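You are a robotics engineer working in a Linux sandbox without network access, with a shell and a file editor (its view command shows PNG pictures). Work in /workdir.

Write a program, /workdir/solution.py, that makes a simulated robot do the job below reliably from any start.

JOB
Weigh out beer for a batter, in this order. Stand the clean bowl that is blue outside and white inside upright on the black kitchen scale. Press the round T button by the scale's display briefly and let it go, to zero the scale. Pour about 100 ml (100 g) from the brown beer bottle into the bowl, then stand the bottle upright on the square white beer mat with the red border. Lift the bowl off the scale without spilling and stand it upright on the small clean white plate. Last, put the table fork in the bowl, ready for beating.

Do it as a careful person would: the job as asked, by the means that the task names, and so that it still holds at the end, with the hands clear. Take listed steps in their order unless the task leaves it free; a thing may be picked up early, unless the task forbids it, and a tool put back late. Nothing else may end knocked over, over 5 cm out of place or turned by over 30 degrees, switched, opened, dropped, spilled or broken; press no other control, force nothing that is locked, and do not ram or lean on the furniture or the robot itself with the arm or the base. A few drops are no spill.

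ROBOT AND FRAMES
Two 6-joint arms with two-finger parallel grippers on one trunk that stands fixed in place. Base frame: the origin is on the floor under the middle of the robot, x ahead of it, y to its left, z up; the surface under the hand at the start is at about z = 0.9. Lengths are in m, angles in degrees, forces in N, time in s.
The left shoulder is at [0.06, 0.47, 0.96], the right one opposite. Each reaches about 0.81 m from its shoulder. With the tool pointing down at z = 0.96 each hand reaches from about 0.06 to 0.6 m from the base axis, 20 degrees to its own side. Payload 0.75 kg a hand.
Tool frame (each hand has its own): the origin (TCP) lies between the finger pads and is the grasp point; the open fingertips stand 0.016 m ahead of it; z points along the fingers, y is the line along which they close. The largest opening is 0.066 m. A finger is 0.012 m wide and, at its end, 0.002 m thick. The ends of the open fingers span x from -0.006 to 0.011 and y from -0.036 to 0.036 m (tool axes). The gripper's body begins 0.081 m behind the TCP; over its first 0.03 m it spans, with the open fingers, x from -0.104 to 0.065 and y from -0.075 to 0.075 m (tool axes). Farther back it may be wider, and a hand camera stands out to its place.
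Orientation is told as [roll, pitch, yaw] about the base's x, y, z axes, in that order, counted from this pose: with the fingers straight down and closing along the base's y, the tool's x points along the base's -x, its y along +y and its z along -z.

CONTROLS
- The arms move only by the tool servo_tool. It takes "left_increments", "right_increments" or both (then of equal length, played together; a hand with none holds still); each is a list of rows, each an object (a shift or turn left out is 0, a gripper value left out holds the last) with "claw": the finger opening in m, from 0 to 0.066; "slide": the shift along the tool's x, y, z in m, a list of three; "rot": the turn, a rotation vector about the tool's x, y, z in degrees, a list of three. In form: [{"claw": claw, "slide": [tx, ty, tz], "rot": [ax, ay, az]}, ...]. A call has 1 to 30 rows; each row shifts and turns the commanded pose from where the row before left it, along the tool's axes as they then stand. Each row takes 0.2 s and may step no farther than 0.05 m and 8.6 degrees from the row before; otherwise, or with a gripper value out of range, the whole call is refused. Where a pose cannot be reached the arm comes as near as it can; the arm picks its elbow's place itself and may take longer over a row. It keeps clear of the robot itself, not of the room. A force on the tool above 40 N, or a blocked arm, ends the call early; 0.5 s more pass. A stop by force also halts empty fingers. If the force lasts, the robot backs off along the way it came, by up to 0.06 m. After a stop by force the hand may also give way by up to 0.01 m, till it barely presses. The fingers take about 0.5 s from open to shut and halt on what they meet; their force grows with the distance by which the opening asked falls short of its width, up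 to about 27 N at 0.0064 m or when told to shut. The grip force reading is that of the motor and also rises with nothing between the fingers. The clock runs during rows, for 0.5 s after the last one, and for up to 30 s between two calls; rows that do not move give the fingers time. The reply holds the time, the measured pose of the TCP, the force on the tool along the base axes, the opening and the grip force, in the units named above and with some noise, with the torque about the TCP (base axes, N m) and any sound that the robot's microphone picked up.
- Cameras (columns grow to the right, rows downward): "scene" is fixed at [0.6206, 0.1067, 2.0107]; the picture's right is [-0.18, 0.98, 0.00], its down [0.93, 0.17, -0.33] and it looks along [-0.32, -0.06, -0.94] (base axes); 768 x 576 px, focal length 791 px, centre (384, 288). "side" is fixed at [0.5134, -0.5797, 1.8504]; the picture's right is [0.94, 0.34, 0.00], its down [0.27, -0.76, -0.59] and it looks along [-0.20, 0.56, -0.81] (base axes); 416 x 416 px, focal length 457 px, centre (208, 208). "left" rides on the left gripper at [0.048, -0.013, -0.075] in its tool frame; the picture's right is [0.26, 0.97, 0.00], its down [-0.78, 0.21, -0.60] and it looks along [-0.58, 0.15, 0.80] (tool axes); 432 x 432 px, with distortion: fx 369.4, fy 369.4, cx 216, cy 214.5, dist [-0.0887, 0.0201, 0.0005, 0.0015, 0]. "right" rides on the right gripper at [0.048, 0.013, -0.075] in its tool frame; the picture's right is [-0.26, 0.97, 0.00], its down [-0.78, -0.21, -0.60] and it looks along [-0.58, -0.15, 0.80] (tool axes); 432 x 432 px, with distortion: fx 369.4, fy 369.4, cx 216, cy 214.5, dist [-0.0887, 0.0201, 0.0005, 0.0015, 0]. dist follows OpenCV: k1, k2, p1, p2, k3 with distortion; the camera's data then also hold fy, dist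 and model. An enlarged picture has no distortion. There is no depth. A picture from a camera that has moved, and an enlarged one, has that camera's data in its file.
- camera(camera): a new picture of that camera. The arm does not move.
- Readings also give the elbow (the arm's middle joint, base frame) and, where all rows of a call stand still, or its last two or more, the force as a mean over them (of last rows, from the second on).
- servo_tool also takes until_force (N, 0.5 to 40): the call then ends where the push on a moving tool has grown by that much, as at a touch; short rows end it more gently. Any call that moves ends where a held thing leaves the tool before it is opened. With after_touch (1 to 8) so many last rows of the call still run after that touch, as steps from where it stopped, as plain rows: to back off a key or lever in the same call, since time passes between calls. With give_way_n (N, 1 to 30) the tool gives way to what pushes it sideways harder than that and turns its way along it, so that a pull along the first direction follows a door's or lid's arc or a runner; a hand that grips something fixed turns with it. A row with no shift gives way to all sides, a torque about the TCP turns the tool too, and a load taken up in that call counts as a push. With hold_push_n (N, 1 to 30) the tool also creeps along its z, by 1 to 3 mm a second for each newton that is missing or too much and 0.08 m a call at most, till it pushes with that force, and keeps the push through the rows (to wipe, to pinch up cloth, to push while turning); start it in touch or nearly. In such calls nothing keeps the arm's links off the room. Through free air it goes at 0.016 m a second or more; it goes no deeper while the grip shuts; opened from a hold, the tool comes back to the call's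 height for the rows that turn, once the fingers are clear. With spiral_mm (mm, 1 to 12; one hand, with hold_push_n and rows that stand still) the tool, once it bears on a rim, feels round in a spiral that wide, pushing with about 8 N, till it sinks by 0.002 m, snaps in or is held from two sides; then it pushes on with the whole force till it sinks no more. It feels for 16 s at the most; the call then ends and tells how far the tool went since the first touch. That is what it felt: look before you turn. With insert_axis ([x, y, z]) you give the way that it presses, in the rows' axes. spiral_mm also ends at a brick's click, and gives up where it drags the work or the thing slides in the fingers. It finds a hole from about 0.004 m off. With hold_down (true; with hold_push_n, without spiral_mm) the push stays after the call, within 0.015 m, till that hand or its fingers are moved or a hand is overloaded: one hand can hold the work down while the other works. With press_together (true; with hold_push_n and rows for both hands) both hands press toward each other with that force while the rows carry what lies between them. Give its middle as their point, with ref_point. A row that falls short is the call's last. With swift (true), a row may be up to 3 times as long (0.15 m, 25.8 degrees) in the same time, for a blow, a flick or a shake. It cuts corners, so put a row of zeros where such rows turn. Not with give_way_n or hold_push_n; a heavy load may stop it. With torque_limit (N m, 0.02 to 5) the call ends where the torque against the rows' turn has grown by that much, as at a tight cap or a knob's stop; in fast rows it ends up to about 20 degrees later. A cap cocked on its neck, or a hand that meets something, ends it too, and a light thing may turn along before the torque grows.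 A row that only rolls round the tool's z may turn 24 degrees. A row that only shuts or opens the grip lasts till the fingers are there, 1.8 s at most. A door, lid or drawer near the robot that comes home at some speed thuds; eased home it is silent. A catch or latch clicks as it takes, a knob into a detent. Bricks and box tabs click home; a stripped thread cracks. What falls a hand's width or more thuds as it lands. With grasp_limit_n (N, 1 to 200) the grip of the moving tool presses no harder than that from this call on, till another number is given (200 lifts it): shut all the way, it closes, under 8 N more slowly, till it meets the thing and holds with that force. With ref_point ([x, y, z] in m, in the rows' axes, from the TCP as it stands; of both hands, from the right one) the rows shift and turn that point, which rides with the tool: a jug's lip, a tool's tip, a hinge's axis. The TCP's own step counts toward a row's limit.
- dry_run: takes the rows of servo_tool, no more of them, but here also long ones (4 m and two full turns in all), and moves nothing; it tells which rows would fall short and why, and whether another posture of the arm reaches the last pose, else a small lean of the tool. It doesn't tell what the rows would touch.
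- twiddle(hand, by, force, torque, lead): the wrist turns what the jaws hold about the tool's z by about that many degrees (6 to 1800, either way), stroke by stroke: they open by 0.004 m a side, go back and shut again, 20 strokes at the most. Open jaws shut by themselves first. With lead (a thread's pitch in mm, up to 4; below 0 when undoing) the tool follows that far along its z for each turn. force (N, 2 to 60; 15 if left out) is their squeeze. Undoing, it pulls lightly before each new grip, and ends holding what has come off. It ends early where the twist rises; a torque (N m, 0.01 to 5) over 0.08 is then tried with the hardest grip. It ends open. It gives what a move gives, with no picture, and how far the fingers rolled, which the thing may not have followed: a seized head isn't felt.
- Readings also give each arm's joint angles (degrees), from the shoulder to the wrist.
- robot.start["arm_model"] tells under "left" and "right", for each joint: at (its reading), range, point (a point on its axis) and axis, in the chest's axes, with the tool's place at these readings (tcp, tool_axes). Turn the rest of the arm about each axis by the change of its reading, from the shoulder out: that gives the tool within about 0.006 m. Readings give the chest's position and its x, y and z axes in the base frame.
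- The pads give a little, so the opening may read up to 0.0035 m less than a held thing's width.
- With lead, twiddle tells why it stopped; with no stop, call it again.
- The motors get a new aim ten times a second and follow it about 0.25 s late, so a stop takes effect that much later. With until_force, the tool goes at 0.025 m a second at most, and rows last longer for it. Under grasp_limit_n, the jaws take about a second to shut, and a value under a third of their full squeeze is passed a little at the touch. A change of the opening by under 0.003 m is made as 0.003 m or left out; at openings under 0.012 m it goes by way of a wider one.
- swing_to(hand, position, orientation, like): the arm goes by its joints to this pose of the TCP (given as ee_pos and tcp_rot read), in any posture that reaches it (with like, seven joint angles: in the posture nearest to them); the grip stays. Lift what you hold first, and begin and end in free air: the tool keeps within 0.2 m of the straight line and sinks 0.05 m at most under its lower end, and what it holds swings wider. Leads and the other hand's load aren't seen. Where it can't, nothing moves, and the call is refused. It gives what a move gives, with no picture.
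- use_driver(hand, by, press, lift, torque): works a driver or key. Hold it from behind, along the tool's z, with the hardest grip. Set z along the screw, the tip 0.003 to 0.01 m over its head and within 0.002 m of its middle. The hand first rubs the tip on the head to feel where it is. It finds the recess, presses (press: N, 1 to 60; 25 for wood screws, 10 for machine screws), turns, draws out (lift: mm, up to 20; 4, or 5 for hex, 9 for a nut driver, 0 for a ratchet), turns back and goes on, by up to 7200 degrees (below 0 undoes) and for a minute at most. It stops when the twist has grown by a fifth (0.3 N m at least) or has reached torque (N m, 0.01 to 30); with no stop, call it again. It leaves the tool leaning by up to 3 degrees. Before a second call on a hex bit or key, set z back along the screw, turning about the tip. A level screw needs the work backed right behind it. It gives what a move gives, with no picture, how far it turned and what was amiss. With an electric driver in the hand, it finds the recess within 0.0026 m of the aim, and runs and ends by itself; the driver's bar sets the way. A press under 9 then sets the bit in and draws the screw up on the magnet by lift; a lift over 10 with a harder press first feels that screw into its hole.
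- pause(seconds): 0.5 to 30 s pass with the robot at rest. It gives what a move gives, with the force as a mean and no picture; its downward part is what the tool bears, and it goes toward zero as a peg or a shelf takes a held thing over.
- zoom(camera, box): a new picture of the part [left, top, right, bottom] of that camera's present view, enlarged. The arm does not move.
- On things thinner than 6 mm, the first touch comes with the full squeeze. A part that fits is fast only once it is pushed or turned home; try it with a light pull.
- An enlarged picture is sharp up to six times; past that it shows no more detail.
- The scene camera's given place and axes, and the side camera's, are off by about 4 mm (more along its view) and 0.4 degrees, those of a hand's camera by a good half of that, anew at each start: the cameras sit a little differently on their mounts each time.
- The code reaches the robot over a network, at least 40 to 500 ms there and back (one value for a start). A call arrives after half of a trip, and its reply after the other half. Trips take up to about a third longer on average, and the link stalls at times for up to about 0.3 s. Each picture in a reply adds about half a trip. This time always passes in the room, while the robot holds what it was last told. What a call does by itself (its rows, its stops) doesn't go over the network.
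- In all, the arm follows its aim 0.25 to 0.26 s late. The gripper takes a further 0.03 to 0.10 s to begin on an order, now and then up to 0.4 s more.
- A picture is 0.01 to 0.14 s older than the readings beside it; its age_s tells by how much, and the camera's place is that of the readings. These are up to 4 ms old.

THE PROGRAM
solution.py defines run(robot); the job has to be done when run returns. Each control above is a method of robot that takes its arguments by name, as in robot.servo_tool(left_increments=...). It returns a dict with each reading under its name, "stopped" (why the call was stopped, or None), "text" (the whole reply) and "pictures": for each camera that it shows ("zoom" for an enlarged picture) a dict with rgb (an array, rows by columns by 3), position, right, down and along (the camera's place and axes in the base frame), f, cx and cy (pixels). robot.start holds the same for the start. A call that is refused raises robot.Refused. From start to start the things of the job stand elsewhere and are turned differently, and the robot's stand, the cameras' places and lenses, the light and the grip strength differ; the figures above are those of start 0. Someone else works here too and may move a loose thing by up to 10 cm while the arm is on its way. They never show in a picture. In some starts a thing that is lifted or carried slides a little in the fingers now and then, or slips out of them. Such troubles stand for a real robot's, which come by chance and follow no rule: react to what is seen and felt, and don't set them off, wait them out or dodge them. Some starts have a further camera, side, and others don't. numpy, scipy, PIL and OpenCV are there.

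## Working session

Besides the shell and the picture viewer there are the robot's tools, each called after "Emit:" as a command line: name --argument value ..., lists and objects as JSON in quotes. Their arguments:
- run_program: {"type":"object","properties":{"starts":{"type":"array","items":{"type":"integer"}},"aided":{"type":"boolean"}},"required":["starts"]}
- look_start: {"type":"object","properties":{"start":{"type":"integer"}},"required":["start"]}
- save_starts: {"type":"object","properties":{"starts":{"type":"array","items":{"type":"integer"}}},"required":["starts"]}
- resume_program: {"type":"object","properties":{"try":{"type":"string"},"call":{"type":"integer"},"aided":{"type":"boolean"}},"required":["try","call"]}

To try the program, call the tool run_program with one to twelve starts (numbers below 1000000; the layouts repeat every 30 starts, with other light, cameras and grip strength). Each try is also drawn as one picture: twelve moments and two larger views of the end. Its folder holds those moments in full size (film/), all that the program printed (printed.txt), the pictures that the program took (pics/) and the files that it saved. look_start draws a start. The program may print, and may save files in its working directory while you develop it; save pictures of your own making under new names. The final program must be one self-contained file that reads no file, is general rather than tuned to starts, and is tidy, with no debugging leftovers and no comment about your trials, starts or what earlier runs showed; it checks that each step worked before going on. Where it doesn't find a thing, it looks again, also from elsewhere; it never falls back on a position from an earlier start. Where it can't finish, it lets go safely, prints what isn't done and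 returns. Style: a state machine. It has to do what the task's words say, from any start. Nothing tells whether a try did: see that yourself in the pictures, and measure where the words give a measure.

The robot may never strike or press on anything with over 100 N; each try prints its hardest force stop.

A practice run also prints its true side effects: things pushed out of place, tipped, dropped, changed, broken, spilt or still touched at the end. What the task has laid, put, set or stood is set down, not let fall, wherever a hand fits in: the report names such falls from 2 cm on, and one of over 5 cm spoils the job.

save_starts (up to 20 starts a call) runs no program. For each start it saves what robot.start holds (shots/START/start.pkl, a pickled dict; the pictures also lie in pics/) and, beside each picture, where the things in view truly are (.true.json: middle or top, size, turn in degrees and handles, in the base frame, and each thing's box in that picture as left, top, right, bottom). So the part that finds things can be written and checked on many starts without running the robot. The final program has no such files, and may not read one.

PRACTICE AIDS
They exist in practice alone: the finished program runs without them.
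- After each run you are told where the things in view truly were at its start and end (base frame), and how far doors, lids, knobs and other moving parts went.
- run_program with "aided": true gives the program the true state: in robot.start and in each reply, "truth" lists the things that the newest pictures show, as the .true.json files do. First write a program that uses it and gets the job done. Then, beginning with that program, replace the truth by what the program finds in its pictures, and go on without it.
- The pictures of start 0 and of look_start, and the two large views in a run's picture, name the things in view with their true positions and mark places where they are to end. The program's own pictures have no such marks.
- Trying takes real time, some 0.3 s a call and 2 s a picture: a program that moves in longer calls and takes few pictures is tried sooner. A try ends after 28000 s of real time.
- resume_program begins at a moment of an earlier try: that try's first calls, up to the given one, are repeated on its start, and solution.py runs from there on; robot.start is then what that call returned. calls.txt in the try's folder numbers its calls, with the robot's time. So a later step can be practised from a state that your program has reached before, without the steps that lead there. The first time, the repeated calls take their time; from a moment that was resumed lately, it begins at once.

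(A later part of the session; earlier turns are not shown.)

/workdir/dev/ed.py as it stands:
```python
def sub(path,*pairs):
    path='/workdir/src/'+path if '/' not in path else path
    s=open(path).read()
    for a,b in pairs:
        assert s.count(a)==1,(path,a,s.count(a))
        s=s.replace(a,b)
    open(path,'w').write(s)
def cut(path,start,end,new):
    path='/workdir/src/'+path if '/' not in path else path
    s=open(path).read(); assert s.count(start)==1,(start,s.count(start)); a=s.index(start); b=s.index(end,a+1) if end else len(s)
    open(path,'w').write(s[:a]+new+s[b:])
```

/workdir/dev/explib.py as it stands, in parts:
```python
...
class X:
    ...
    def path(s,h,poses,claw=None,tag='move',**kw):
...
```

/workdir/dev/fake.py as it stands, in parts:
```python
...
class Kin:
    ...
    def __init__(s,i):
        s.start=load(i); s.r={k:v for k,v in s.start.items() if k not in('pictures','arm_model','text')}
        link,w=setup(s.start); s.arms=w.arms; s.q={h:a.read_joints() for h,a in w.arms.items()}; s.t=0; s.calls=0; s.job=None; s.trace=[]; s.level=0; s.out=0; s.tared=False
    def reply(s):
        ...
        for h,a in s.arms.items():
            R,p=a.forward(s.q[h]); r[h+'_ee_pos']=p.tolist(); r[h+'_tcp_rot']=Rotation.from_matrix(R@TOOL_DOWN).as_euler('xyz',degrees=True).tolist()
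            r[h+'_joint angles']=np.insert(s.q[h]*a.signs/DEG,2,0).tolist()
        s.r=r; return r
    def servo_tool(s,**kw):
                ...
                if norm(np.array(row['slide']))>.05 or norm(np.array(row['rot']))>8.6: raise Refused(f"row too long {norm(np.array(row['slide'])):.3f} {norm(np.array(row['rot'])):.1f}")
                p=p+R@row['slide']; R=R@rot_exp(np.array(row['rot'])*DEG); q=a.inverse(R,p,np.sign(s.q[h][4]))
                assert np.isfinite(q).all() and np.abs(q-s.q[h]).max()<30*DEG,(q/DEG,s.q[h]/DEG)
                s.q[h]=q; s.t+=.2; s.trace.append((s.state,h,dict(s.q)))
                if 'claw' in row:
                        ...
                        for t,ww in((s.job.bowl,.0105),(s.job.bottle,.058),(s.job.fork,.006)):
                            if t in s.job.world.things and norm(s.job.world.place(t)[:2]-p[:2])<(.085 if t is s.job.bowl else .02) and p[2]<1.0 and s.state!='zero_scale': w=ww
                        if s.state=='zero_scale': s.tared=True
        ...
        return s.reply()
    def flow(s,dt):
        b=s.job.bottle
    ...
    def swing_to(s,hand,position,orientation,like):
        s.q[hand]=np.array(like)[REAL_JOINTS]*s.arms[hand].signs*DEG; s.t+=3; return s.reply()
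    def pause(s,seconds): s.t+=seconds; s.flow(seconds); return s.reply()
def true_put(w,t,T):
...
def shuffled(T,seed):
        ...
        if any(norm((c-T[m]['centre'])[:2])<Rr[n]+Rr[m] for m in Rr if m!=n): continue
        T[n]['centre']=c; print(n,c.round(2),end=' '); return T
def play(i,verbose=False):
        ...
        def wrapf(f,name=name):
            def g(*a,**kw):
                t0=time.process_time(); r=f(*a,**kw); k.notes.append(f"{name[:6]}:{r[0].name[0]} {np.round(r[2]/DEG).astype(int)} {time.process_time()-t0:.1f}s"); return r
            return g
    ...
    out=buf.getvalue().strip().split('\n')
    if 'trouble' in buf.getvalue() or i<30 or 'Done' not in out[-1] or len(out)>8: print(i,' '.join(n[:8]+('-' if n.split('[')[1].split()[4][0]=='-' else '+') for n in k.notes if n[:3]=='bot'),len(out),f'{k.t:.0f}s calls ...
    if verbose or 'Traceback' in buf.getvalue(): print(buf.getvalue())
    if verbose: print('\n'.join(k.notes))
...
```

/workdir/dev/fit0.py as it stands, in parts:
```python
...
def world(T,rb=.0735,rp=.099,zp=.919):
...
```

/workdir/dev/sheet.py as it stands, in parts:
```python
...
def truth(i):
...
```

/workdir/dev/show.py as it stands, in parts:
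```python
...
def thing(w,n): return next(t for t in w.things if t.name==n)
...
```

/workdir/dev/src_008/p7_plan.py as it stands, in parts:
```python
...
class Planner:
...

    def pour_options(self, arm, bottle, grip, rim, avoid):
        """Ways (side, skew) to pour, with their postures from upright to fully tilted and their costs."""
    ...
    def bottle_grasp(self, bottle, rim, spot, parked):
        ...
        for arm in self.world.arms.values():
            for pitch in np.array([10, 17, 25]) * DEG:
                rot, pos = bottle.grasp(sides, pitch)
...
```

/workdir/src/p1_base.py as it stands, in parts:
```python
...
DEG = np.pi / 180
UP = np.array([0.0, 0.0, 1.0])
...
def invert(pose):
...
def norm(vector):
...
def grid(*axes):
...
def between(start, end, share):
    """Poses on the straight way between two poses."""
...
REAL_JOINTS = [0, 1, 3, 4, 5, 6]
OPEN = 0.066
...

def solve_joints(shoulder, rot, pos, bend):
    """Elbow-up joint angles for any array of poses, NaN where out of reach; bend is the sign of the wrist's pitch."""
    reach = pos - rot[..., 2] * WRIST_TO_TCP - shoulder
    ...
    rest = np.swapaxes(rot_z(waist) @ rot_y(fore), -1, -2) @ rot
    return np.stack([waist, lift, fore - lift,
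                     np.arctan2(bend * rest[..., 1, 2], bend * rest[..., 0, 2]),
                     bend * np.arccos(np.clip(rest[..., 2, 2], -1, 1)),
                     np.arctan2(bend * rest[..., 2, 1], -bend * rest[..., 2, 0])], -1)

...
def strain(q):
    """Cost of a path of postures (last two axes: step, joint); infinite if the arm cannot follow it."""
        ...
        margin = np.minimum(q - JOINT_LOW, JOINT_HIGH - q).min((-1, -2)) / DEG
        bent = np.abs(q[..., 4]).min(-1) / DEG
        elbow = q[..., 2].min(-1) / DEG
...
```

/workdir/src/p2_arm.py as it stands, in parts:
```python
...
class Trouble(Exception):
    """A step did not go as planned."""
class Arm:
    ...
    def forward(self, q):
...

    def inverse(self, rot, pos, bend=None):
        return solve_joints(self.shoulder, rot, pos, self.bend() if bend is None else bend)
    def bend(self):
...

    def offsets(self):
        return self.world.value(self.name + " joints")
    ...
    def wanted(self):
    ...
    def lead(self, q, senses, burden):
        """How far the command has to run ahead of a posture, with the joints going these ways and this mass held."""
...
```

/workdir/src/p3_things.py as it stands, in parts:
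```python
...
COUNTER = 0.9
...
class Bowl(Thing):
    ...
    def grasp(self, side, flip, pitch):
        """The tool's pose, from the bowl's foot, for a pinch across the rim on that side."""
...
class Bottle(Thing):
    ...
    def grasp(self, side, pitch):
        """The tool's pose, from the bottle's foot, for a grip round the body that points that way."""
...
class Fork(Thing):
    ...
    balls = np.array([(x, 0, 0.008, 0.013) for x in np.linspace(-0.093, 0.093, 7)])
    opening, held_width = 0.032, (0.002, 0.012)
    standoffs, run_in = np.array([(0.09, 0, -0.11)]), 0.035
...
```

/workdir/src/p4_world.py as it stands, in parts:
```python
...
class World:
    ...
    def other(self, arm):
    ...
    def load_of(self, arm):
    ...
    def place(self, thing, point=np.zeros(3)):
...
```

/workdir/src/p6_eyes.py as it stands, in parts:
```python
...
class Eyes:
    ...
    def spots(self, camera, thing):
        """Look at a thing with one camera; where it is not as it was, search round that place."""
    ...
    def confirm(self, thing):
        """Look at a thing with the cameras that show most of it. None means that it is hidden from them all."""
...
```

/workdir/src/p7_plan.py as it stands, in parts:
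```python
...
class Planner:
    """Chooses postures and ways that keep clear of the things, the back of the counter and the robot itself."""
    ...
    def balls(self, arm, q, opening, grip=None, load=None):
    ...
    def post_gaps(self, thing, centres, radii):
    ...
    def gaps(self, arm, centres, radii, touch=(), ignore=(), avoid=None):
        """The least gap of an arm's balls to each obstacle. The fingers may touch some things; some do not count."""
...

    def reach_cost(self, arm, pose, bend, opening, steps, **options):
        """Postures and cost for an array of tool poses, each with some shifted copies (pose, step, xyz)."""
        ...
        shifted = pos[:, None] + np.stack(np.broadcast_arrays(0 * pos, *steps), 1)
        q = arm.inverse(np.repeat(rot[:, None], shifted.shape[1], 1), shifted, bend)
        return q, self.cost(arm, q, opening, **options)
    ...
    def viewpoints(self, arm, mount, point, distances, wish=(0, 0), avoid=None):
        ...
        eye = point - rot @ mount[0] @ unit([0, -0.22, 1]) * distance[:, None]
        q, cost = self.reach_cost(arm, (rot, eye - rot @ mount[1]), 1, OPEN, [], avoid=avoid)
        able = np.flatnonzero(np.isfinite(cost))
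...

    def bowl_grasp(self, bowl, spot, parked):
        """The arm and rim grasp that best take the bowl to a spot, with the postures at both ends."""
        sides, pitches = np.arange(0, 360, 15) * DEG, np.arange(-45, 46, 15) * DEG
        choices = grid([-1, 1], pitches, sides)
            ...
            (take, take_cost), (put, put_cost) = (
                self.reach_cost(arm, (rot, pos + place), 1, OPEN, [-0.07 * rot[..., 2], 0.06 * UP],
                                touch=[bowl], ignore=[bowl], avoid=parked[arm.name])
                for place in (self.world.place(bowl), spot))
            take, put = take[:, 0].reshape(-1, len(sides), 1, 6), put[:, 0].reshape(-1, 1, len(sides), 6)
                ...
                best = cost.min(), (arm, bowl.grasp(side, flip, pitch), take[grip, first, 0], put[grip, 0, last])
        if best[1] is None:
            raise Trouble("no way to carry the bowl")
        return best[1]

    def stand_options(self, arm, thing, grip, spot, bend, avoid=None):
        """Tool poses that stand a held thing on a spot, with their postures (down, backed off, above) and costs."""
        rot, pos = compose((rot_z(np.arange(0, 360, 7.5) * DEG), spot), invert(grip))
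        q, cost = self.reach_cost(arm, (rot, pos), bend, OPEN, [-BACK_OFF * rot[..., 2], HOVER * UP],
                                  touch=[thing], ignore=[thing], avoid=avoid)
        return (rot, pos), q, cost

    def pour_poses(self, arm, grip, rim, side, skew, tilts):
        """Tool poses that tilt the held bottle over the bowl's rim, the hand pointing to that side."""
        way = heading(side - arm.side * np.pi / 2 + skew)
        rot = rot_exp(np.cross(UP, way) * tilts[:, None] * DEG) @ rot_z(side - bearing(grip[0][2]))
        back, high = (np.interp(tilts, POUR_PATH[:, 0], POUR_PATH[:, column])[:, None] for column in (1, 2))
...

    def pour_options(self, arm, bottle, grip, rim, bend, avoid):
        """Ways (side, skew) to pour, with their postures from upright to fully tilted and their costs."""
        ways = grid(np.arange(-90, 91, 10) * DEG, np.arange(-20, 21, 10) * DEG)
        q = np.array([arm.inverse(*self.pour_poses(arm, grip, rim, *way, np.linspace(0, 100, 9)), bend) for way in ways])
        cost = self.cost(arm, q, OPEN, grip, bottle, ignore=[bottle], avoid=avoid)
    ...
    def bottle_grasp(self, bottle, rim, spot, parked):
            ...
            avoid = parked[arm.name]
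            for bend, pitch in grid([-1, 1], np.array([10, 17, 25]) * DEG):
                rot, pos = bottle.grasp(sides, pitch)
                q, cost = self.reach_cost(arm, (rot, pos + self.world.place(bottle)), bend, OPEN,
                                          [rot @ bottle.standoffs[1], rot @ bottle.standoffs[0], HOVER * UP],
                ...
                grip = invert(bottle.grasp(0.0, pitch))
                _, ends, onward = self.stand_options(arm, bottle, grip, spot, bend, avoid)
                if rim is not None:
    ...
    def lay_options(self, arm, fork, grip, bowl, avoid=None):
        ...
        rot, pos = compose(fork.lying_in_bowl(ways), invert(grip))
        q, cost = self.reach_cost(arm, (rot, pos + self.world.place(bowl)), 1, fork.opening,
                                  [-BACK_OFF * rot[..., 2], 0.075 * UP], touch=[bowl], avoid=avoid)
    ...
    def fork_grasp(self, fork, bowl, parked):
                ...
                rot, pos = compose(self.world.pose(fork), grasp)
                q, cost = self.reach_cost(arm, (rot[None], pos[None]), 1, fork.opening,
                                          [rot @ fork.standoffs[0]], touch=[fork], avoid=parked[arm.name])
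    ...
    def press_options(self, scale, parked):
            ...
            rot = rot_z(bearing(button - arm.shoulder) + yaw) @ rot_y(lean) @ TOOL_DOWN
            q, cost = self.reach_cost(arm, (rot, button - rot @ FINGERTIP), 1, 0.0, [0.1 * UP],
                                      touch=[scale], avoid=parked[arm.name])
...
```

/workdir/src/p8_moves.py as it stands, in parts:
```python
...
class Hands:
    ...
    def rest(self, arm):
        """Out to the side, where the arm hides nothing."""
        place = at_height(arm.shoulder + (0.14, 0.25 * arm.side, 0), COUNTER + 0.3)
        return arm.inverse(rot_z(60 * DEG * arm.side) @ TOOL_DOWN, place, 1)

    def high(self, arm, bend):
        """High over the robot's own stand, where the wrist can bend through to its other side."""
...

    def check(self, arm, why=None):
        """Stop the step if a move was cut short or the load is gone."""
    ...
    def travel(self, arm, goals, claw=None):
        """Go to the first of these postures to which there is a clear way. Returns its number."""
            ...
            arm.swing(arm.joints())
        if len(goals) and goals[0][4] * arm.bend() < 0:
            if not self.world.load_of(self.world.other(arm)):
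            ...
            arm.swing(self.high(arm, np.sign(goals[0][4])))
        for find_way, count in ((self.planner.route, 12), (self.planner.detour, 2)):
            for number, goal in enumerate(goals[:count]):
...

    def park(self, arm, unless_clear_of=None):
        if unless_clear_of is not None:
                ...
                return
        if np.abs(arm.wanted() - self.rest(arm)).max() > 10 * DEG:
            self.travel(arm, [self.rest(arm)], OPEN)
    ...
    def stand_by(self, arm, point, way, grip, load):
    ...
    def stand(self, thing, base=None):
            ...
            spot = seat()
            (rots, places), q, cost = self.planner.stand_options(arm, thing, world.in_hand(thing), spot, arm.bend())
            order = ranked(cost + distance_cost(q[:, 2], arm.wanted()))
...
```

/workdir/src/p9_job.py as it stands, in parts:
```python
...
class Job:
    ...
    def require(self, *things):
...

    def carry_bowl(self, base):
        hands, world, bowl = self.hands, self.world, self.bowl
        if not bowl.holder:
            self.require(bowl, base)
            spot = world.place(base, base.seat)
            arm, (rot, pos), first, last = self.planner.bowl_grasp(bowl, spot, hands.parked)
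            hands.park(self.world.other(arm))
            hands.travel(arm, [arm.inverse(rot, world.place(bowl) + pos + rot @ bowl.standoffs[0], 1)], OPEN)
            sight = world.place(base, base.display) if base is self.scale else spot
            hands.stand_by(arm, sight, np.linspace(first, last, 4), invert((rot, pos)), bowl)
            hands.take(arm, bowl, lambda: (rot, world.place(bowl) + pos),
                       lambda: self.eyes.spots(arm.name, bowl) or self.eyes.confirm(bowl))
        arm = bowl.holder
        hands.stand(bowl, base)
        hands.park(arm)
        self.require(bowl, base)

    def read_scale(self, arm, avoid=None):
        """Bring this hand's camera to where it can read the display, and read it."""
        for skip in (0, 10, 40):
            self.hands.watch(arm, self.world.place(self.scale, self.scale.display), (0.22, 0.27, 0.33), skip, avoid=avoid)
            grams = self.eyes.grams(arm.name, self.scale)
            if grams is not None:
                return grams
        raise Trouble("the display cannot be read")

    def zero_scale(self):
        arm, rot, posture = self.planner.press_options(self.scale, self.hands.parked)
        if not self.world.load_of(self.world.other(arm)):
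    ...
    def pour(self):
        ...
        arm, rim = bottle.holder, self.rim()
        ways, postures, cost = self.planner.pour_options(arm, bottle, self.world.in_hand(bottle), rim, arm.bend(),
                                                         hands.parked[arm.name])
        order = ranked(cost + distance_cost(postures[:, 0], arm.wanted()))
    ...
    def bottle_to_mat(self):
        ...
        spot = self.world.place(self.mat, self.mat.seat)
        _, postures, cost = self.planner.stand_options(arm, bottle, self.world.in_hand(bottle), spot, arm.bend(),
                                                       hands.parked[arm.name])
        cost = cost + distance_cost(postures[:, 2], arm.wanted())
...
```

```bash
cd /workdir; export OMP_NUM_THREADS=1 OPENBLAS_NUM_THREADS=1; cat > dev/t35.py <<'E'
from fake import *
for i in eval(sys.argv[1]):
    k=play(i); 
    for st in('pour','bottle_to_mat'):
        Q=np.array([q['left'] for s,h,q in k.trace if s==st and h=='left'])/DEG
        print('  ',st,Q.min(0).round(),Q.max(0).round())
    print('  ',k.notes[2])
E
python3 dev/t35.py '[0,1,2,5,10]'; cat > dev/t36.py <<'E'
from fake import *
o=Planner.stand_options; n=[0]
def so(self,arm,thing,grip,spot,bend,avoid=None):
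    r=o(self,arm,thing,grip,spot,bend,avoid)
    if thing.name=='bowl' and not np.isfinite(r[2].min()) and not n[0]:
        n[0]=1; q=r[1]; s=strain(q); w=self.world; names=['counter','back']+[t.name for t in w.things if not t.holder]+['mast','own','other']
        for j in np.argsort(s)[:20:3]: print(s[j].round(1),(q[j,0]/DEG).round(),{a:float(b) for a,b in zip(names,self.gaps(arm,*self.balls(arm,q[j],OPEN)).min(0).round(3)) if b<.04},file=sys.stderr)
    return r
Planner.stand_options=so
play(21)
E
python3 dev/t36.py
```

```text
0 bottle:l+ 10 348s calls 161 pics 74 cpu 5 Done: 99 g of beer, bottle on the mat, b []
   pour [ -69.   -9.   71.    1.   53. -128.] [ 60.  25. 112. 101. 117.   0.]
   bottle_to_mat [ -76.  -28.   47.   -0.   54. -143.] [ 61.   7. 150. 101. 117.   1.]
   bottle:l [ -66   17  112   92   71 -127] 0.3s
1 bottle:l+ 10 352s calls 164 pics 74 cpu 5 Done: 99 g of beer, bottle on the mat, b []
   pour [ -69.   -9.   71.    1.   53. -128.] [ 60.  26. 112. 103. 116.   0.]
   bottle_to_mat [ -87.  -28.   47.   -0.   54. -143.] [ 61.   7. 150. 101. 117.   1.]
   bottle:l [ -62   16  112   95   68 -128] 0.3s
2 bottle:l+ 10 369s calls 163 pics 73 cpu 5 Done: 99 g of beer, bottle on the mat, b []
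   pour [ -67.   -9.   71.    0.   38. -135.] [ 60.  29. 117. 118. 116.   0.]
   bottle_to_mat [ -87.  -28.   47.   -0.   42. -144.] [ 61.  13. 150. 108. 117.   1.]
   bottle:l [ -62   14  117  113   51 -134] 0.4s
5 bottle:l+ 10 343s calls 163 pics 74 cpu 4 Done: 99 g of beer, bottle on the mat, b []
   pour [ -69.   -9.   71.    1.   53. -129.] [ 60.  24. 114. 103. 117.   0.]
   bottle_to_mat [ -98.  -26.   46.   -0.   54. -144.] [ 61.   7. 149. 101. 117.   1.]
   bottle:l [ -64   15  114   94   70 -128] 0.3s
10 bottle:l+ 10 344s calls 161 pics 73 cpu 4 Done: 98 g of beer, bottle on the mat, b []
   pour [ -64.   -9.   71.    1.   39. -135.] [ 60.  25. 120. 117. 116.   0.]
   bottle_to_mat [ -90.  -24.   46.   -0.   40. -148.] [ 61.   6. 150. 115. 117.   1.]
   bottle:l [ -58   11  120  110   54 -134] 0.3s
21 bottle:l+ 19 314s calls 140 pics 111 cpu 4 Not done: bowl on the plate; fork in the ['trouble: no clear way for the right arm', 'trouble: no clear way for the right arm', 'trouble: no clear way for the right arm']0.0 [  24.    5.  108.    6.   56. -114.] {'counter': 0.023, 'plate': 0.002}
0.0 [  18.    9.  102.   12.   61. -144.] {'counter': 0.023, 'plate': 0.002}
0.0 [ 31.   4. 109.  -2.  54. -80.] {'counter': 0.023, 'plate': 0.002}
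0.0 [ 39.   8. 103. -11.  60. -38.] {'counter': 0.023, 'plate': 0.002}
0.0 [ 43.  21.  85. -14.  75.   2.] {'counter': 0.023, 'plate': 0.002, 'scale': 0.031}
0.0 [ 43.  23.  80. -14.  78.   9.] {'counter': 0.023, 'plate': 0.002, 'scale': 0.023}
0.0 [ 43.  29.  70. -13.  85.  22.] {'counter': 0.023, 'plate': 0.002, 'scale': 0.015}
```

```bash
cd /workdir; export OMP_NUM_THREADS=1 OPENBLAS_NUM_THREADS=1; python3 - <<'E'
import sys; sys.path.insert(0,'dev')
from ed import *
sub('/workdir/dev/fake.py',
("s.t=0; s.calls=0;","s.cmd=dict(s.q); s.gain=np.random.default_rng(i).uniform(.8,1.25,(2,6)); s.t=0; s.calls=0;"),
("            R,p=a.forward(s.q[h])\n            for row","            R,p=a.forward(s.cmd[h])\n            for row"),
("s.q[h]=q; s.t+=.2;","s.drive(h,q); s.t+=.2;"),
("        s.q[hand]=np.array(like)[REAL_JOINTS]*s.arms[hand].signs*DEG;","        s.drive(hand,np.array(like)[REAL_JOINTS]*s.arms[hand].signs*DEG);"),
("    def flow(s,dt):","""    def drive(s,h,q):
        a=s.arms[h]; ld=s.job.world.load_of(s.job.world.arms[h]); m=ld.mass if ld and s.job.world.place(ld)[2]>.921 else 0
        G=a.lead(q,0,m); F=(a.lead(q,1,m)-G)*s.gain[1]*1.08; free=q-G*s.gain[0]; s.cmd[h]=q; s.q[h]=np.clip(s.q[h],free-F,free+F)
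    def flow(s,dt):"""))
sub('p7_plan.py',("for bend, pitch in grid([-1, 1], ","for bend, pitch in grid([1], "))
E
(python3 dev/fake.py 'range(0,30)' | grep -v "+ 10 .*\[\]" | cut -c1-250 > /tmp/a.txt; python3 dev/fake.py 'range(30,60)' >> /tmp/a.txt) & python3 dev/fake.py 'range(60,120)' > /tmp/b.txt; wait; cat /tmp/a.txt /tmp/b.txt | grep -v "+ 10 .*\[\]" | cut -c1-300
```

```text
1 bottle:l+ bottle:l+ bottle:l+ bottle:l+ bottle:l+ bottle:l+ 17 325s calls 126 pics 106 cpu 4 Not done: beer poured; bottle on the mat ['trouble: the fingers missed the bottle', 'trouble: the fingers missed the bottle', 'trouble: the fingers missed 
4 bottle:l+ bottle:l+ bottle:l+ bottle:l+ bottle:l+ bottle:l+ 17 326s calls 109 pics 106 cpu 5 Not done: beer poured; bottle on the mat ['trouble: the fingers missed the bottle', 'trouble: the fingers missed the bottle', 'trouble: the fingers missed 
5 bottle:l+ bottle:l+ bottle:l+ bottle:l+ bottle:l+ bottle:l+ 17 302s calls 108 pics 106 cpu 5 Not done: beer poured; bottle on the mat ['trouble: the fingers missed the bottle', 'trouble: the fingers missed the bottle', 'trouble: the fingers missed 
6 bottle:l+ bottle:l+ bottle:l+ bottle:l+ bottle:l+ bottle:l+ 17 318s calls 103 pics 106 cpu 4 Not done: beer poured; bottle on the mat ['trouble: the fingers missed the bottle', 'trouble: the fingers missed the bottle', 'trouble: the fingers missed 
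8 bottle:l+ bottle:l+ bottle:l+ bottle:l+ bottle:l+ bottle:l+ 17 336s calls 125 pics 106 cpu 4 Not done: beer poured; bottle on the mat ['trouble: the fingers missed the bottle', 'trouble: the fingers missed the bottle', 'trouble: the fingers missed 
12 bottle:l+ bottle:l+ bottle:l+ bottle:l+ bottle:l+ bottle:l+ 17 331s calls 112 pics 106 cpu 9 Not done: beer poured; bottle on the mat ['trouble: the fingers missed the bottle', 'trouble: the fingers missed the bottle', 'trouble: the fingers missed
13 bottle:l+ bottle:l+ bottle:l+ bottle:l+ bottle:l+ bottle:l+ 17 305s calls 112 pics 106 cpu 11 Not done: beer poured; bottle on the mat ['trouble: the fingers missed the bottle', 'trouble: the fingers missed the bottle', 'trouble: the fingers misse
15 bottle:l+ bottle:l+ bottle:l+ bottle:l+ bottle:l+ bottle:l+ 17 336s calls 125 pics 106 cpu 7 Not done: beer poured; bottle on the mat ['trouble: the fingers missed the bottle', 'trouble: the fingers missed the bottle', 'trouble: the fingers missed
21 bottle:l+ bottle:l+ bottle:l+ bottle:l+ bottle:l+ bottle:l+ 17 298s calls 105 pics 106 cpu 5 Not done: beer poured; bottle on the mat ['trouble: the fingers missed the bottle', 'trouble: the fingers missed the bottle', 'trouble: the fingers missed
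24 bottle:l+ bottle:l+ bottle:l+ bottle:l+ bottle:l+ bottle:l+ 17 314s calls 105 pics 106 cpu 6 Not done: beer poured; bottle on the mat ['trouble: the fingers missed the bottle', 'trouble: the fingers missed the bottle', 'trouble: the fingers missed
table fork [ 0.26 -0.29  0.91] 31 bottle:l+ bottle:l+ bottle:l+ bottle:l+ bottle:l+ bottle:l+ 17 325s calls 126 pics 106 cpu 5 Not done: beer poured; bottle on the mat ['trouble: the fingers missed the bottle', 'trouble: the fingers missed the bottle', 'trouble: the fingers missed the bottle']
cereal bowl [0.36 0.16 0.93] 34 bottle:l+ bottle:l+ bottle:l+ bottle:l+ bottle:l+ bottle:l+ 17 335s calls 110 pics 106 cpu 6 Not done: beer poured; bottle on the mat ['trouble: the fingers missed the bottle', 'trouble: the fingers missed the bottle', 'trouble: the fingers missed the bottle']
table fork [ 0.28 -0.15  0.91] 35 bottle:l+ bottle:l+ bottle:l+ bottle:l+ bottle:l+ bottle:l+ 17 302s calls 108 pics 106 cpu 5 Not done: beer poured; bottle on the mat ['trouble: the fingers missed the bottle', 'trouble: the fingers missed the bottle', 'trouble: the fingers missed the bottle']
cereal bowl [0.49 0.12 0.93] 36 bottle:l+ bottle:l+ bottle:l+ bottle:l+ bottle:l+ bottle:l+ 17 326s calls 104 pics 106 cpu 5 Not done: beer poured; bottle on the mat ['trouble: the fingers missed the bottle', 'trouble: the fingers missed the bottle', 'trouble: the fingers missed the bottle']
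beer mat [0.47 0.32 0.9 ] 38 bottle:l+ bottle:l+ bottle:l+ bottle:l+ bottle:l+ bottle:l+ 17 334s calls 124 pics 106 cpu 5 Not done: beer poured; bottle on the mat ['trouble: the fingers missed the bottle', 'trouble: the fingers missed the bottle', 'trouble: the fingers missed the bottle']
beer mat [0.38 0.18 0.9 ] 42 bottle:l+ bottle:l+ bottle:l+ bottle:l+ bottle:l+ bottle:l+ 17 327s calls 112 pics 106 cpu 6 Not done: beer poured; bottle on the mat ['trouble: the fingers missed the bottle', 'trouble: the fingers missed the bottle', 'trouble: the fingers missed the bottle']
beer mat [0.35 0.38 0.9 ] 43 bottle:l+ bottle:l+ bottle:l+ bottle:l+ bottle:l+ bottle:l+ 17 306s calls 112 pics 106 cpu 5 Not done: beer poured; bottle on the mat ['trouble: the fingers missed the bottle', 'trouble: the fingers missed the bottle', 'trouble: the fingers missed the bottle']
beer mat [0.44 0.29 0.9 ] 45 bottle:l+ bottle:l+ bottle:l+ bottle:l+ bottle:l+ bottle:l+ 17 338s calls 125 pics 106 cpu 4 Not done: beer poured; bottle on the mat ['trouble: the fingers missed the bottle', 'trouble: the fingers missed the bottle', 'trouble: the fingers missed the bottle']
table fork [ 0.31 -0.24  0.91] 51 bottle:l+ bottle:l+ bottle:l+ bottle:l+ bottle:l+ bottle:l+ 17 298s calls 105 pics 106 cpu 4 Not done: beer poured; bottle on the mat ['trouble: the fingers missed the bottle', 'trouble: the fingers missed the bottle', 'trouble: the fingers missed the bottle']
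cereal bowl [0.39 0.25 0.93] 54 bottle:l+ bottle:l+ bottle:l+ bottle:l+ bottle:l+ bottle:l+ 17 314s calls 105 pics 106 cpu 5 Not done: beer poured; bottle on the mat ['trouble: the fingers missed the bottle', 'trouble: the fingers missed the bottle', 'trouble: the fingers missed the bottle']
beer mat [0.37 0.4  0.9 ] 61 bottle:l+ bottle:l+ bottle:l+ bottle:l+ bottle:l+ bottle:l+ 17 324s calls 126 pics 106 cpu 4 Not done: beer poured; bottle on the mat ['trouble: the fingers missed the bottle', 'trouble: the fingers missed the bottle', 'trouble: the fingers missed the bottle']
beer mat [0.33 0.36 0.9 ] 64 bottle:l+ bottle:l+ bottle:l+ bottle:l+ bottle:l+ bottle:l+ 17 326s calls 109 pics 106 cpu 5 Not done: beer poured; bottle on the mat ['trouble: the fingers missed the bottle', 'trouble: the fingers missed the bottle', 'trouble: the fingers missed the bottle']
cereal bowl [0.43 0.26 0.93] 65 bottle:l+ bottle:l+ bottle:l+ bottle:l+ bottle:l+ bottle:l+ 17 302s calls 106 pics 106 cpu 5 Not done: beer poured; bottle on the mat ['trouble: the fingers missed the bottle', 'trouble: the fingers missed the bottle', 'trouble: the fingers missed the bottle']
beer mat [0.47 0.3  0.9 ] 66 bottle:l+ bottle:l+ bottle:l+ bottle:l+ bottle:l+ bottle:l+ 17 320s calls 104 pics 106 cpu 4 Not done: beer poured; bottle on the mat ['trouble: the fingers missed the bottle', 'trouble: the fingers missed the bottle', 'trouble: the fingers missed the bottle']
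cereal bowl [0.38 0.08 0.93] 68 bottle:l+ bottle:l+ bottle:l+ bottle:l+ bottle:l+ bottle:l+ 17 332s calls 124 pics 106 cpu 4 Not done: beer poured; bottle on the mat ['trouble: the fingers missed the bottle', 'trouble: the fingers missed the bottle', 'trouble: the fingers missed the bottle']
beer bottle [0.52 0.1  1.  ] 72 bottle:l+ bottle:l+ bottle:l+ bottle:l+ bottle:l+ bottle:l+ 17 324s calls 112 pics 106 cpu 10 Not done: beer poured; bottle on the mat ['trouble: the fingers missed the bottle', 'trouble: the fingers missed the bottle', 'trouble: the fingers missed the bottle']
beer mat [0.34 0.4  0.9 ] 73 bottle:l+ bottle:l+ bottle:l+ bottle:l+ bottle:l+ bottle:l+ 17 305s calls 112 pics 106 cpu 5 Not done: beer poured; bottle on the mat ['trouble: the fingers missed the bottle', 'trouble: the fingers missed the bottle', 'trouble: the fingers missed the bottle']
cereal bowl [0.33 0.15 0.93] 75 bottle:l+ bottle:l+ bottle:l+ bottle:l+ bottle:l+ bottle:l+ 17 338s calls 124 pics 106 cpu 6 Not done: beer poured; bottle on the mat ['trouble: the fingers missed the bottle', 'trouble: the fingers missed the bottle', 'trouble: the fingers missed the bottle']
beer bottle [0.5  0.08 1.  ] 83 bottle:l+ bottle:l+ bottle:l+ bottle:l+ bottle:l+ bottle:l+ 17 323s calls 111 pics 106 cpu 6 Not done: beer poured; bottle on the mat ['trouble: the fingers missed the bottle', 'trouble: the fingers missed the bottle', 'trouble: the fingers missed the bottle']
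beer mat [0.39 0.36 0.9 ] 84 bottle:l+ bottle:l+ bottle:l+ bottle:l+ bottle:l+ bottle:l+ 17 315s calls 105 pics 106 cpu 6 Not done: beer poured; bottle on the mat ['trouble: the fingers missed the bottle', 'trouble: the fingers missed the bottle', 'trouble: the fingers missed the bottle']
cereal bowl [0.39 0.15 0.93] 91 bottle:l+ bottle:l+ bottle:l+ bottle:l+ bottle:l+ bottle:l+ 17 321s calls 125 pics 106 cpu 5 Not done: beer poured; bottle on the mat ['trouble: the fingers missed the bottle', 'trouble: the fingers missed the bottle', 'trouble: the fingers missed the bottle']
cereal bowl [0.35 0.14 0.93] 94 bottle:l+ bottle:l+ bottle:l+ bottle:l+ bottle:l+ bottle:l+ 17 326s calls 109 pics 106 cpu 6 Not done: beer poured; bottle on the mat ['trouble: the fingers missed the bottle', 'trouble: the fingers missed the bottle', 'trouble: the fingers missed the bottle']
beer bottle [0.62 0.01 1.  ] 96 bottle:l+ bottle:l+ bottle:l+ bottle:l+ bottle:l+ bottle:l+ 17 325s calls 103 pics 106 cpu 5 Not done: beer poured; bottle on the mat ['trouble: the fingers missed the bottle', 'trouble: the fingers missed the bottle', 'trouble: the fingers missed the bottle']
cereal bowl [0.41 0.16 0.93] 98 bottle:l+ bottle:l+ bottle:l+ bottle:l+ bottle:l+ bottle:l+ 17 311s calls 119 pics 106 cpu 5 Not done: beer poured; bottle on the mat ['trouble: the fingers missed the bottle', 'trouble: the fingers missed the bottle', 'trouble: the fingers missed the bottle']
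beer mat [0.39 0.22 0.9 ] 102 bottle:l+ bottle:l+ bottle:l+ bottle:l+ bottle:l+ bottle:l+ 17 325s calls 112 pics 106 cpu 6 Not done: beer poured; bottle on the mat ['trouble: the fingers missed the bottle', 'trouble: the fingers missed the bottle', 'trouble: the fingers missed the bottle']
beer bottle [0.52 0.21 1.  ] 103 bottle:l+ bottle:l+ bottle:l+ bottle:l+ bottle:l+ bottle:l+ 17 293s calls 106 pics 106 cpu 4 Not done: beer poured; bottle on the mat ['trouble: the fingers missed the bottle', 'trouble: the fingers missed the bottle', 'trouble: the fingers missed the bottle']
beer mat [0.44 0.39 0.9 ] 105 bottle:l+ bottle:l+ bottle:l+ bottle:l+ bottle:l+ bottle:l+ 17 336s calls 125 pics 106 cpu 4 Not done: beer poured; bottle on the mat ['trouble: the fingers missed the bottle', 'trouble: the fingers missed the bottle', 'trouble: the fingers missed the bottle']
table fork [ 0.3  -0.2   0.91] 106 bottle:l+ 20 297s calls 119 pics 127 cpu 4 Not done: fork in the bowl; last look. ['trouble: no way to carry the fork', 'trouble: no way to carry the fork', 'trouble: no way to carry the fork']
beer mat [0.41 0.4  0.9 ] 111 bottle:l+ bottle:l+ bottle:l+ bottle:l+ bottle:l+ bottle:l+ 17 298s calls 105 pics 106 cpu 4 Not done: beer poured; bottle on the mat ['trouble: the fingers missed the bottle', 'trouble: the fingers missed the bottle', 'trouble: the fingers missed the bottle']
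beer mat [0.33 0.36 0.9 ] 114 bottle:l+ bottle:l+ bottle:l+ bottle:l+ bottle:l+ bottle:l+ 17 315s calls 105 pics 106 cpu 4 Not done: beer poured; bottle on the mat ['trouble: the fingers missed the bottle', 'trouble: the fingers missed the bottle', 'trouble: the fingers missed the bottle']
```

```bash
cd /workdir; export OMP_NUM_THREADS=1 OPENBLAS_NUM_THREADS=1; python3 - <<'E'
import sys; sys.path.insert(0,'dev')
from ed import *
sub('/workdir/dev/fake.py',("and p[2]<1.0 and","and p[2]<1.03 and"),("T[n]['centre']=c; print(n,c.round(2),end=' '); return T","T[n]['centre']=c; T['moved']=f'{n} {c[:2].round(2)}'; return T"))
cut('/workdir/dev/fake.py',"    if 'trouble' in buf.getvalue() or","    if verbose or","""    if verbose or len(out)>10 or 'Done' not in out[-1]: print(i,T.get('moved',''),len(out),f'{k.t:.0f}s',out[-1][:30],sorted({o[19:] for o in out if 'trouble' in o}))
""")
E
cat > dev/fuzz.sh <<'E'
export OMP_NUM_THREADS=1 OPENBLAS_NUM_THREADS=1; cd /workdir
python3 dev/fake.py "range($1,$2,2)" > /tmp/a.txt & python3 dev/fake.py "range($1+1,$2,2)" > /tmp/b.txt; wait; cat /tmp/a.txt /tmp/b.txt | sort -n | cut -c1-200 | head -30
E
bash dev/fuzz.sh 0 200
```

```text
106 table fork [ 0.3 -0.2] 20 297s Not done: fork in the bowl; la ['no way to carry the fork']
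126 cereal bowl [0.51 0.17] 15 82s Not done: bowl on the scale an ['no way to carry the bowl']
162 side plate [ 0.39 -0.38] 20 315s Not done: fork in the bowl; la ['no way to carry the fork']
```

```bash
cd /workdir; export OMP_NUM_THREADS=1 OPENBLAS_NUM_THREADS=1; cat > dev/t34.py <<'E'
from fake import *
i=int(sys.argv[1]); k=Kin(i%30); T=shuffled(truth(i%30),i); job=Job(k); w=job.world
for t in (job.plate,job.scale,job.mat,job.bottle,job.bowl): true_put(w,t,T)
P=job.planner; P.back=max(w.place(job.scale)[0]+.125,w.place(job.bottle)[0]+.05); bowl=job.bowl
print({t.name:w.place(t)[:2].round(3).tolist() for t in w.things})
ch=grid([-1,1],np.arange(-45,46,15)*DEG,np.arange(0,360,15)*DEG); rot,pos=bowl.grasp(ch[:,2],ch[:,0],ch[:,1])
for arm in w.arms.values():
    for place in(w.place(bowl),w.place(job.scale,job.scale.seat)):
        q,c=P.reach_cost(arm,(rot,pos+place),1,OPEN,[-.07*rot[...,2],.06*UP],touch=[bowl],ignore=[bowl],avoid=job.hands.parked[arm.name])
        print(arm.name,place,np.isfinite(strain(q)).reshape(14,-1).sum(1),np.isfinite(c).reshape(14,-1).sum(1))
E
python3 dev/t34.py 126
```

```text
{'plate': [0.52, -0.34], 'scale': [0.51, -0.14], 'mat': [0.4, 0.323], 'bottle': [0.611, 0.083], 'bowl': [0.507, 0.167]}
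left [0.5069 0.1674 0.9   ] [11 11 11 10 11 10 12 12 11 12 10  9 10 10] [11 11 11 10 11 10 12 12 11 12 10  9 10 10]
left [ 0.528 -0.14   0.918] [0 0 0 0 0 0 0 0 0 0 0 0 0 0] [0 0 0 0 0 0 0 0 0 0 0 0 0 0]
right [0.5069 0.1674 0.9   ] [0 0 0 0 0 0 0 0 0 0 0 0 0 0] [0 0 0 0 0 0 0 0 0 0 0 0 0 0]
right [ 0.528 -0.14   0.918] [10 10  9  9  7  7 10 10  9  9  9  8  9  9] [10 10  9  9  7  7 10 10  9  9  9  8  9  9]
```

```bash
cd /workdir; export OMP_NUM_THREADS=1 OPENBLAS_NUM_THREADS=1; python3 - <<'E'
import sys; sys.path.insert(0,'dev')
from ed import *
sub('p1_base.py',('''def solve_joints(shoulder, rot, pos, bend):
    """Elbow-up joint angles for any array of poses, NaN where out of reach; bend is the sign of the wrist's pitch."""''','''def solve_joints(shoulder, rot, pos):
    """Joint angles with the elbow up and the wrist bent forward, for any array of poses; NaN where out of reach."""'''),
('''    return np.stack([waist, lift, fore - lift,
                     np.arctan2(bend * rest[..., 1, 2], bend * rest[..., 0, 2]),
                     bend * np.arccos(np.clip(rest[..., 2, 2], -1, 1)),
                     np.arctan2(bend * rest[..., 2, 1], -bend * rest[..., 2, 0])], -1)''','''    return np.stack([waist, lift, fore - lift, np.arctan2(rest[..., 1, 2], rest[..., 0, 2]),
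                     np.arccos(np.clip(rest[..., 2, 2], -1, 1)), np.arctan2(rest[..., 2, 1], -rest[..., 2, 0])], -1)'''),
('bent = np.abs(q[..., 4]).min(-1) / DEG','bent = q[..., 4].min(-1) / DEG'))
cut('p2_arm.py','    def inverse(self','    def offsets','''    def inverse(self, rot, pos):
        return solve_joints(self.shoulder, rot, pos)

''')
sub('p7_plan.py',('def reach_cost(self, arm, pose, bend, opening','def reach_cost(self, arm, pose, opening'),('shifted, bend)','shifted)'),
('mount[1]), 1, OPEN','mount[1]), OPEN'),('pos + place), 1, OPEN','pos + place), OPEN'),('grip, spot, bend, avoid=None','grip, spot, avoid=None'),
('(rot, pos), bend, OPEN','(rot, pos), OPEN'),('grip, rim, bend, avoid):','grip, rim, avoid):'),('9)), bend) for','9))) for'),
('for bend, pitch in grid([1], np.array([10, 17, 25]) * DEG):','for pitch in np.array([10, 17, 25]) * DEG:'),('place(bottle)), bend, OPEN','place(bottle)), OPEN'),
('grip, spot, bend, avoid)','grip, spot, avoid)'),('grip, rim, bend, avoid)','grip, rim, avoid)'),('place(bowl)), 1, fork.opening','place(bowl)), fork.opening'),
('pos[None]), 1, fork.opening','pos[None]), fork.opening'),('FINGERTIP), 1, 0.0','FINGERTIP), 0.0'),
('''    def bowl_grasp(self, bowl, spot, parked):
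        """The arm and rim grasp that best take the bowl to a spot, with the postures at both ends."""
''','''    def bowl_grasp(self, bowl, start, spot, parked):
        """The arm and rim grasp that best take the bowl to a spot, with the postures at both ends; or None."""
'''),
('for place in (self.world.place(bowl), spot))','for place in (start, spot))'),
('''        if best[1] is None:
            raise Trouble("no way to carry the bowl")
        return best[1]
''','''        return best[1]

    def relay_spot(self, bowl, spot, parked):
        """A free spot among the things from which the other arm can take the bowl on."""
        others = [thing for thing in self.world.things if thing is not bowl]
        front = min(self.world.place(thing)[0] - thing.radius for thing in others)
        places = grid(np.arange(front + 0.04, self.back - 0.1, 0.02), np.arange(-0.1, 0.25, 0.02), [COUNTER])
        free = np.min([self.post_gaps(thing, places, bowl.radius) for thing in others], 0) > 0.01
        for place in sorted(places[free], key=lambda place: norm(place - (0.3, 0, COUNTER)))[:40:2]:
            if self.bowl_grasp(bowl, place, spot, parked) and self.bowl_grasp(bowl, self.world.place(bowl), place, parked):
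                return place
        raise Trouble("no way to carry the bowl")
'''))
cut('p8_moves.py','    def high(self','    def check','')
cut('p8_moves.py','        if len(goals) and goals[0][4]','        for find_way','')
cut('p8_moves.py','    def park(self','        if np.abs(arm.wanted() - self.rest','    def park(self, arm):\n')
sub('p8_moves.py',('TOOL_DOWN, place, 1)','TOOL_DOWN, place)'),('spot, arm.bend())','spot)'))
sub('p9_job.py',('rim, arm.bend(),\n                                                         hands','rim,\n                                                         hands'),
('spot, arm.bend(),\n                                                       hands','spot, hands'))
cut('p9_job.py','    def carry_bowl','    def read_scale','''    def carry_bowl(self, base):
        """Stand the bowl on a base or, if neither arm reaches both places, on the counter in between."""
        hands, world, bowl = self.hands, self.world, self.bowl
        relay = None
        if not bowl.holder:
            self.require(bowl, base)
            spot = world.place(base, base.seat)
            plan = self.planner.bowl_grasp(bowl, world.place(bowl), spot, hands.parked)
            if not plan:
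                relay = self.planner.relay_spot(bowl, spot, hands.parked)
                plan = self.planner.bowl_grasp(bowl, world.place(bowl), relay, hands.parked)
            arm, (rot, pos), first, last = plan
            hands.park(world.other(arm))
            hands.travel(arm, [arm.inverse(rot, world.place(bowl) + pos + rot @ bowl.standoffs[0])], OPEN)
            sight = world.place(base, base.display) if base is self.scale else spot
            hands.stand_by(arm, sight, np.linspace(first, last, 4), invert((rot, pos)), bowl)
            hands.take(arm, bowl, lambda: (rot, world.place(bowl) + pos),
                       lambda: self.eyes.spots(arm.name, bowl) or self.eyes.confirm(bowl))
        arm = bowl.holder
        if relay is None:
            hands.stand(bowl, base)
        else:
            bowl.last_stand = relay
            hands.stand(bowl)
        hands.park(arm)
        self.require(bowl, base)

''')
sub('/workdir/dev/fake.py',("q=a.inverse(R,p,np.sign(s.q[h][4]))","q=a.inverse(R,p)"),('''k.notes.append(f"{name[:6]}:{r[0].name[0]} {np.round(r[2]/DEG).astype(int)} {time.process_time()-t0:.1f}s"); return r''','''k.notes.append(r and f"{name[:6]}:{r[0].name[0]} {np.round(r[2]/DEG).astype(int)} {time.process_time()-t0:.1f}s" or 'none'); return r'''))
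sub('p3_things.py',("opening, held_width = 0.032, (0.002, 0.012)","opening, held_width = 0.027, (0.002, 0.012)"))
E
grep -n "bend" src/*.py; python3 dev/fake.py '[126,106,162,0]'; bash dev/fuzz.sh 200 400
```

```text
126 cereal bowl [0.51 0.17] 11 333s Done: 98 g of beer, bottle on  []
106 table fork [ 0.3 -0.2] 20 297s Not done: fork in the bowl; la ['no way to carry the fork']
306 cereal bowl [0.45 0.18] 11 333s Done: 98 g of beer, bottle on  []
366 cereal bowl [0.5  0.14] 11 335s Done: 98 g of beer, bottle on  []
```

```bash
cd /workdir; ls; ls src dev runs; wc -l src/*; cat dev/build.sh
```

```text
dev
pics
runs
shots
solution.py
src
start0
view
dev:
build.sh
cal.pkl
cmp.py
disp.pkl
disp2.pkl
disp_lab.pkl
disp_new.pkl
e_bowl.py
e_cal.py
e_forkdata.py
e_job.py
e_pour.py
e_truefork.py
ed.py
exp2.py
explib.py
fake.py
fit0.py
fork.pkl
forkcand.pkl
forkdata.py
fric.pkl
fric.py
fric2.py
fuzz.sh
geo.py
inhand.py
kin.py
kin0.py
lib.py
logs.py
mkglyph.py
pics.py
pourlog.py
sheet.py
shim.py
show.py
src_008
t1.py
t10.py
t11.py
t12.py
t13.py
t14.py
t15.py
t16.py
t17.py
t18.py
t19.py
t2.py
t20.py
t21.py
t22.py
t23.py
t24.py
t25.py
t26.py
t27.py
t28.py
t29.py
t3.py
t30.py
t31.py
t32.py
t33.py
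t34.py
t35.py
t36.py
t4.py
t5.py
t6.py
t7.py
t8.py
t9.py
tile.py

runs:
003_start0
004_start0
004_start1
004_start4
005_start0
006_start0
007_start0
008_start0
008_start2
008_start5
009_start10
009_start11
009_start12
009_start13
009_start14
009_start15
009_start16
009_start3
009_start6
009_start7
009_start8
009_start9

src:
p1_base.py
p2_arm.py
p3_things.py
p4_world.py
p5_display.py
p5b_fork.py
p6_eyes.py
p7_plan.py
p8_moves.py
p9_job.py
  186 src/p1_base.py
  190 src/p2_arm.py
  231 src/p3_things.py
  303 src/p4_world.py
   45 src/p5_display.py
   60 src/p5b_fork.py
  137 src/p6_eyes.py
  286 src/p7_plan.py
  123 src/p8_moves.py
  389 src/p9_job.py
 1950 total
#!/bin/bash
cd /workdir; cat src/p*.py > solution.py
if [ $# -gt 0 ]; then cat dev/shim.py dev/e_job.py >> solution.py; for f in "$@"; do [ "$f" != log ] && cat dev/$f >> solution.py; done; fi
python3 -m py_compile solution.py && rm -rf __pycache__; wc -l solution.py
```

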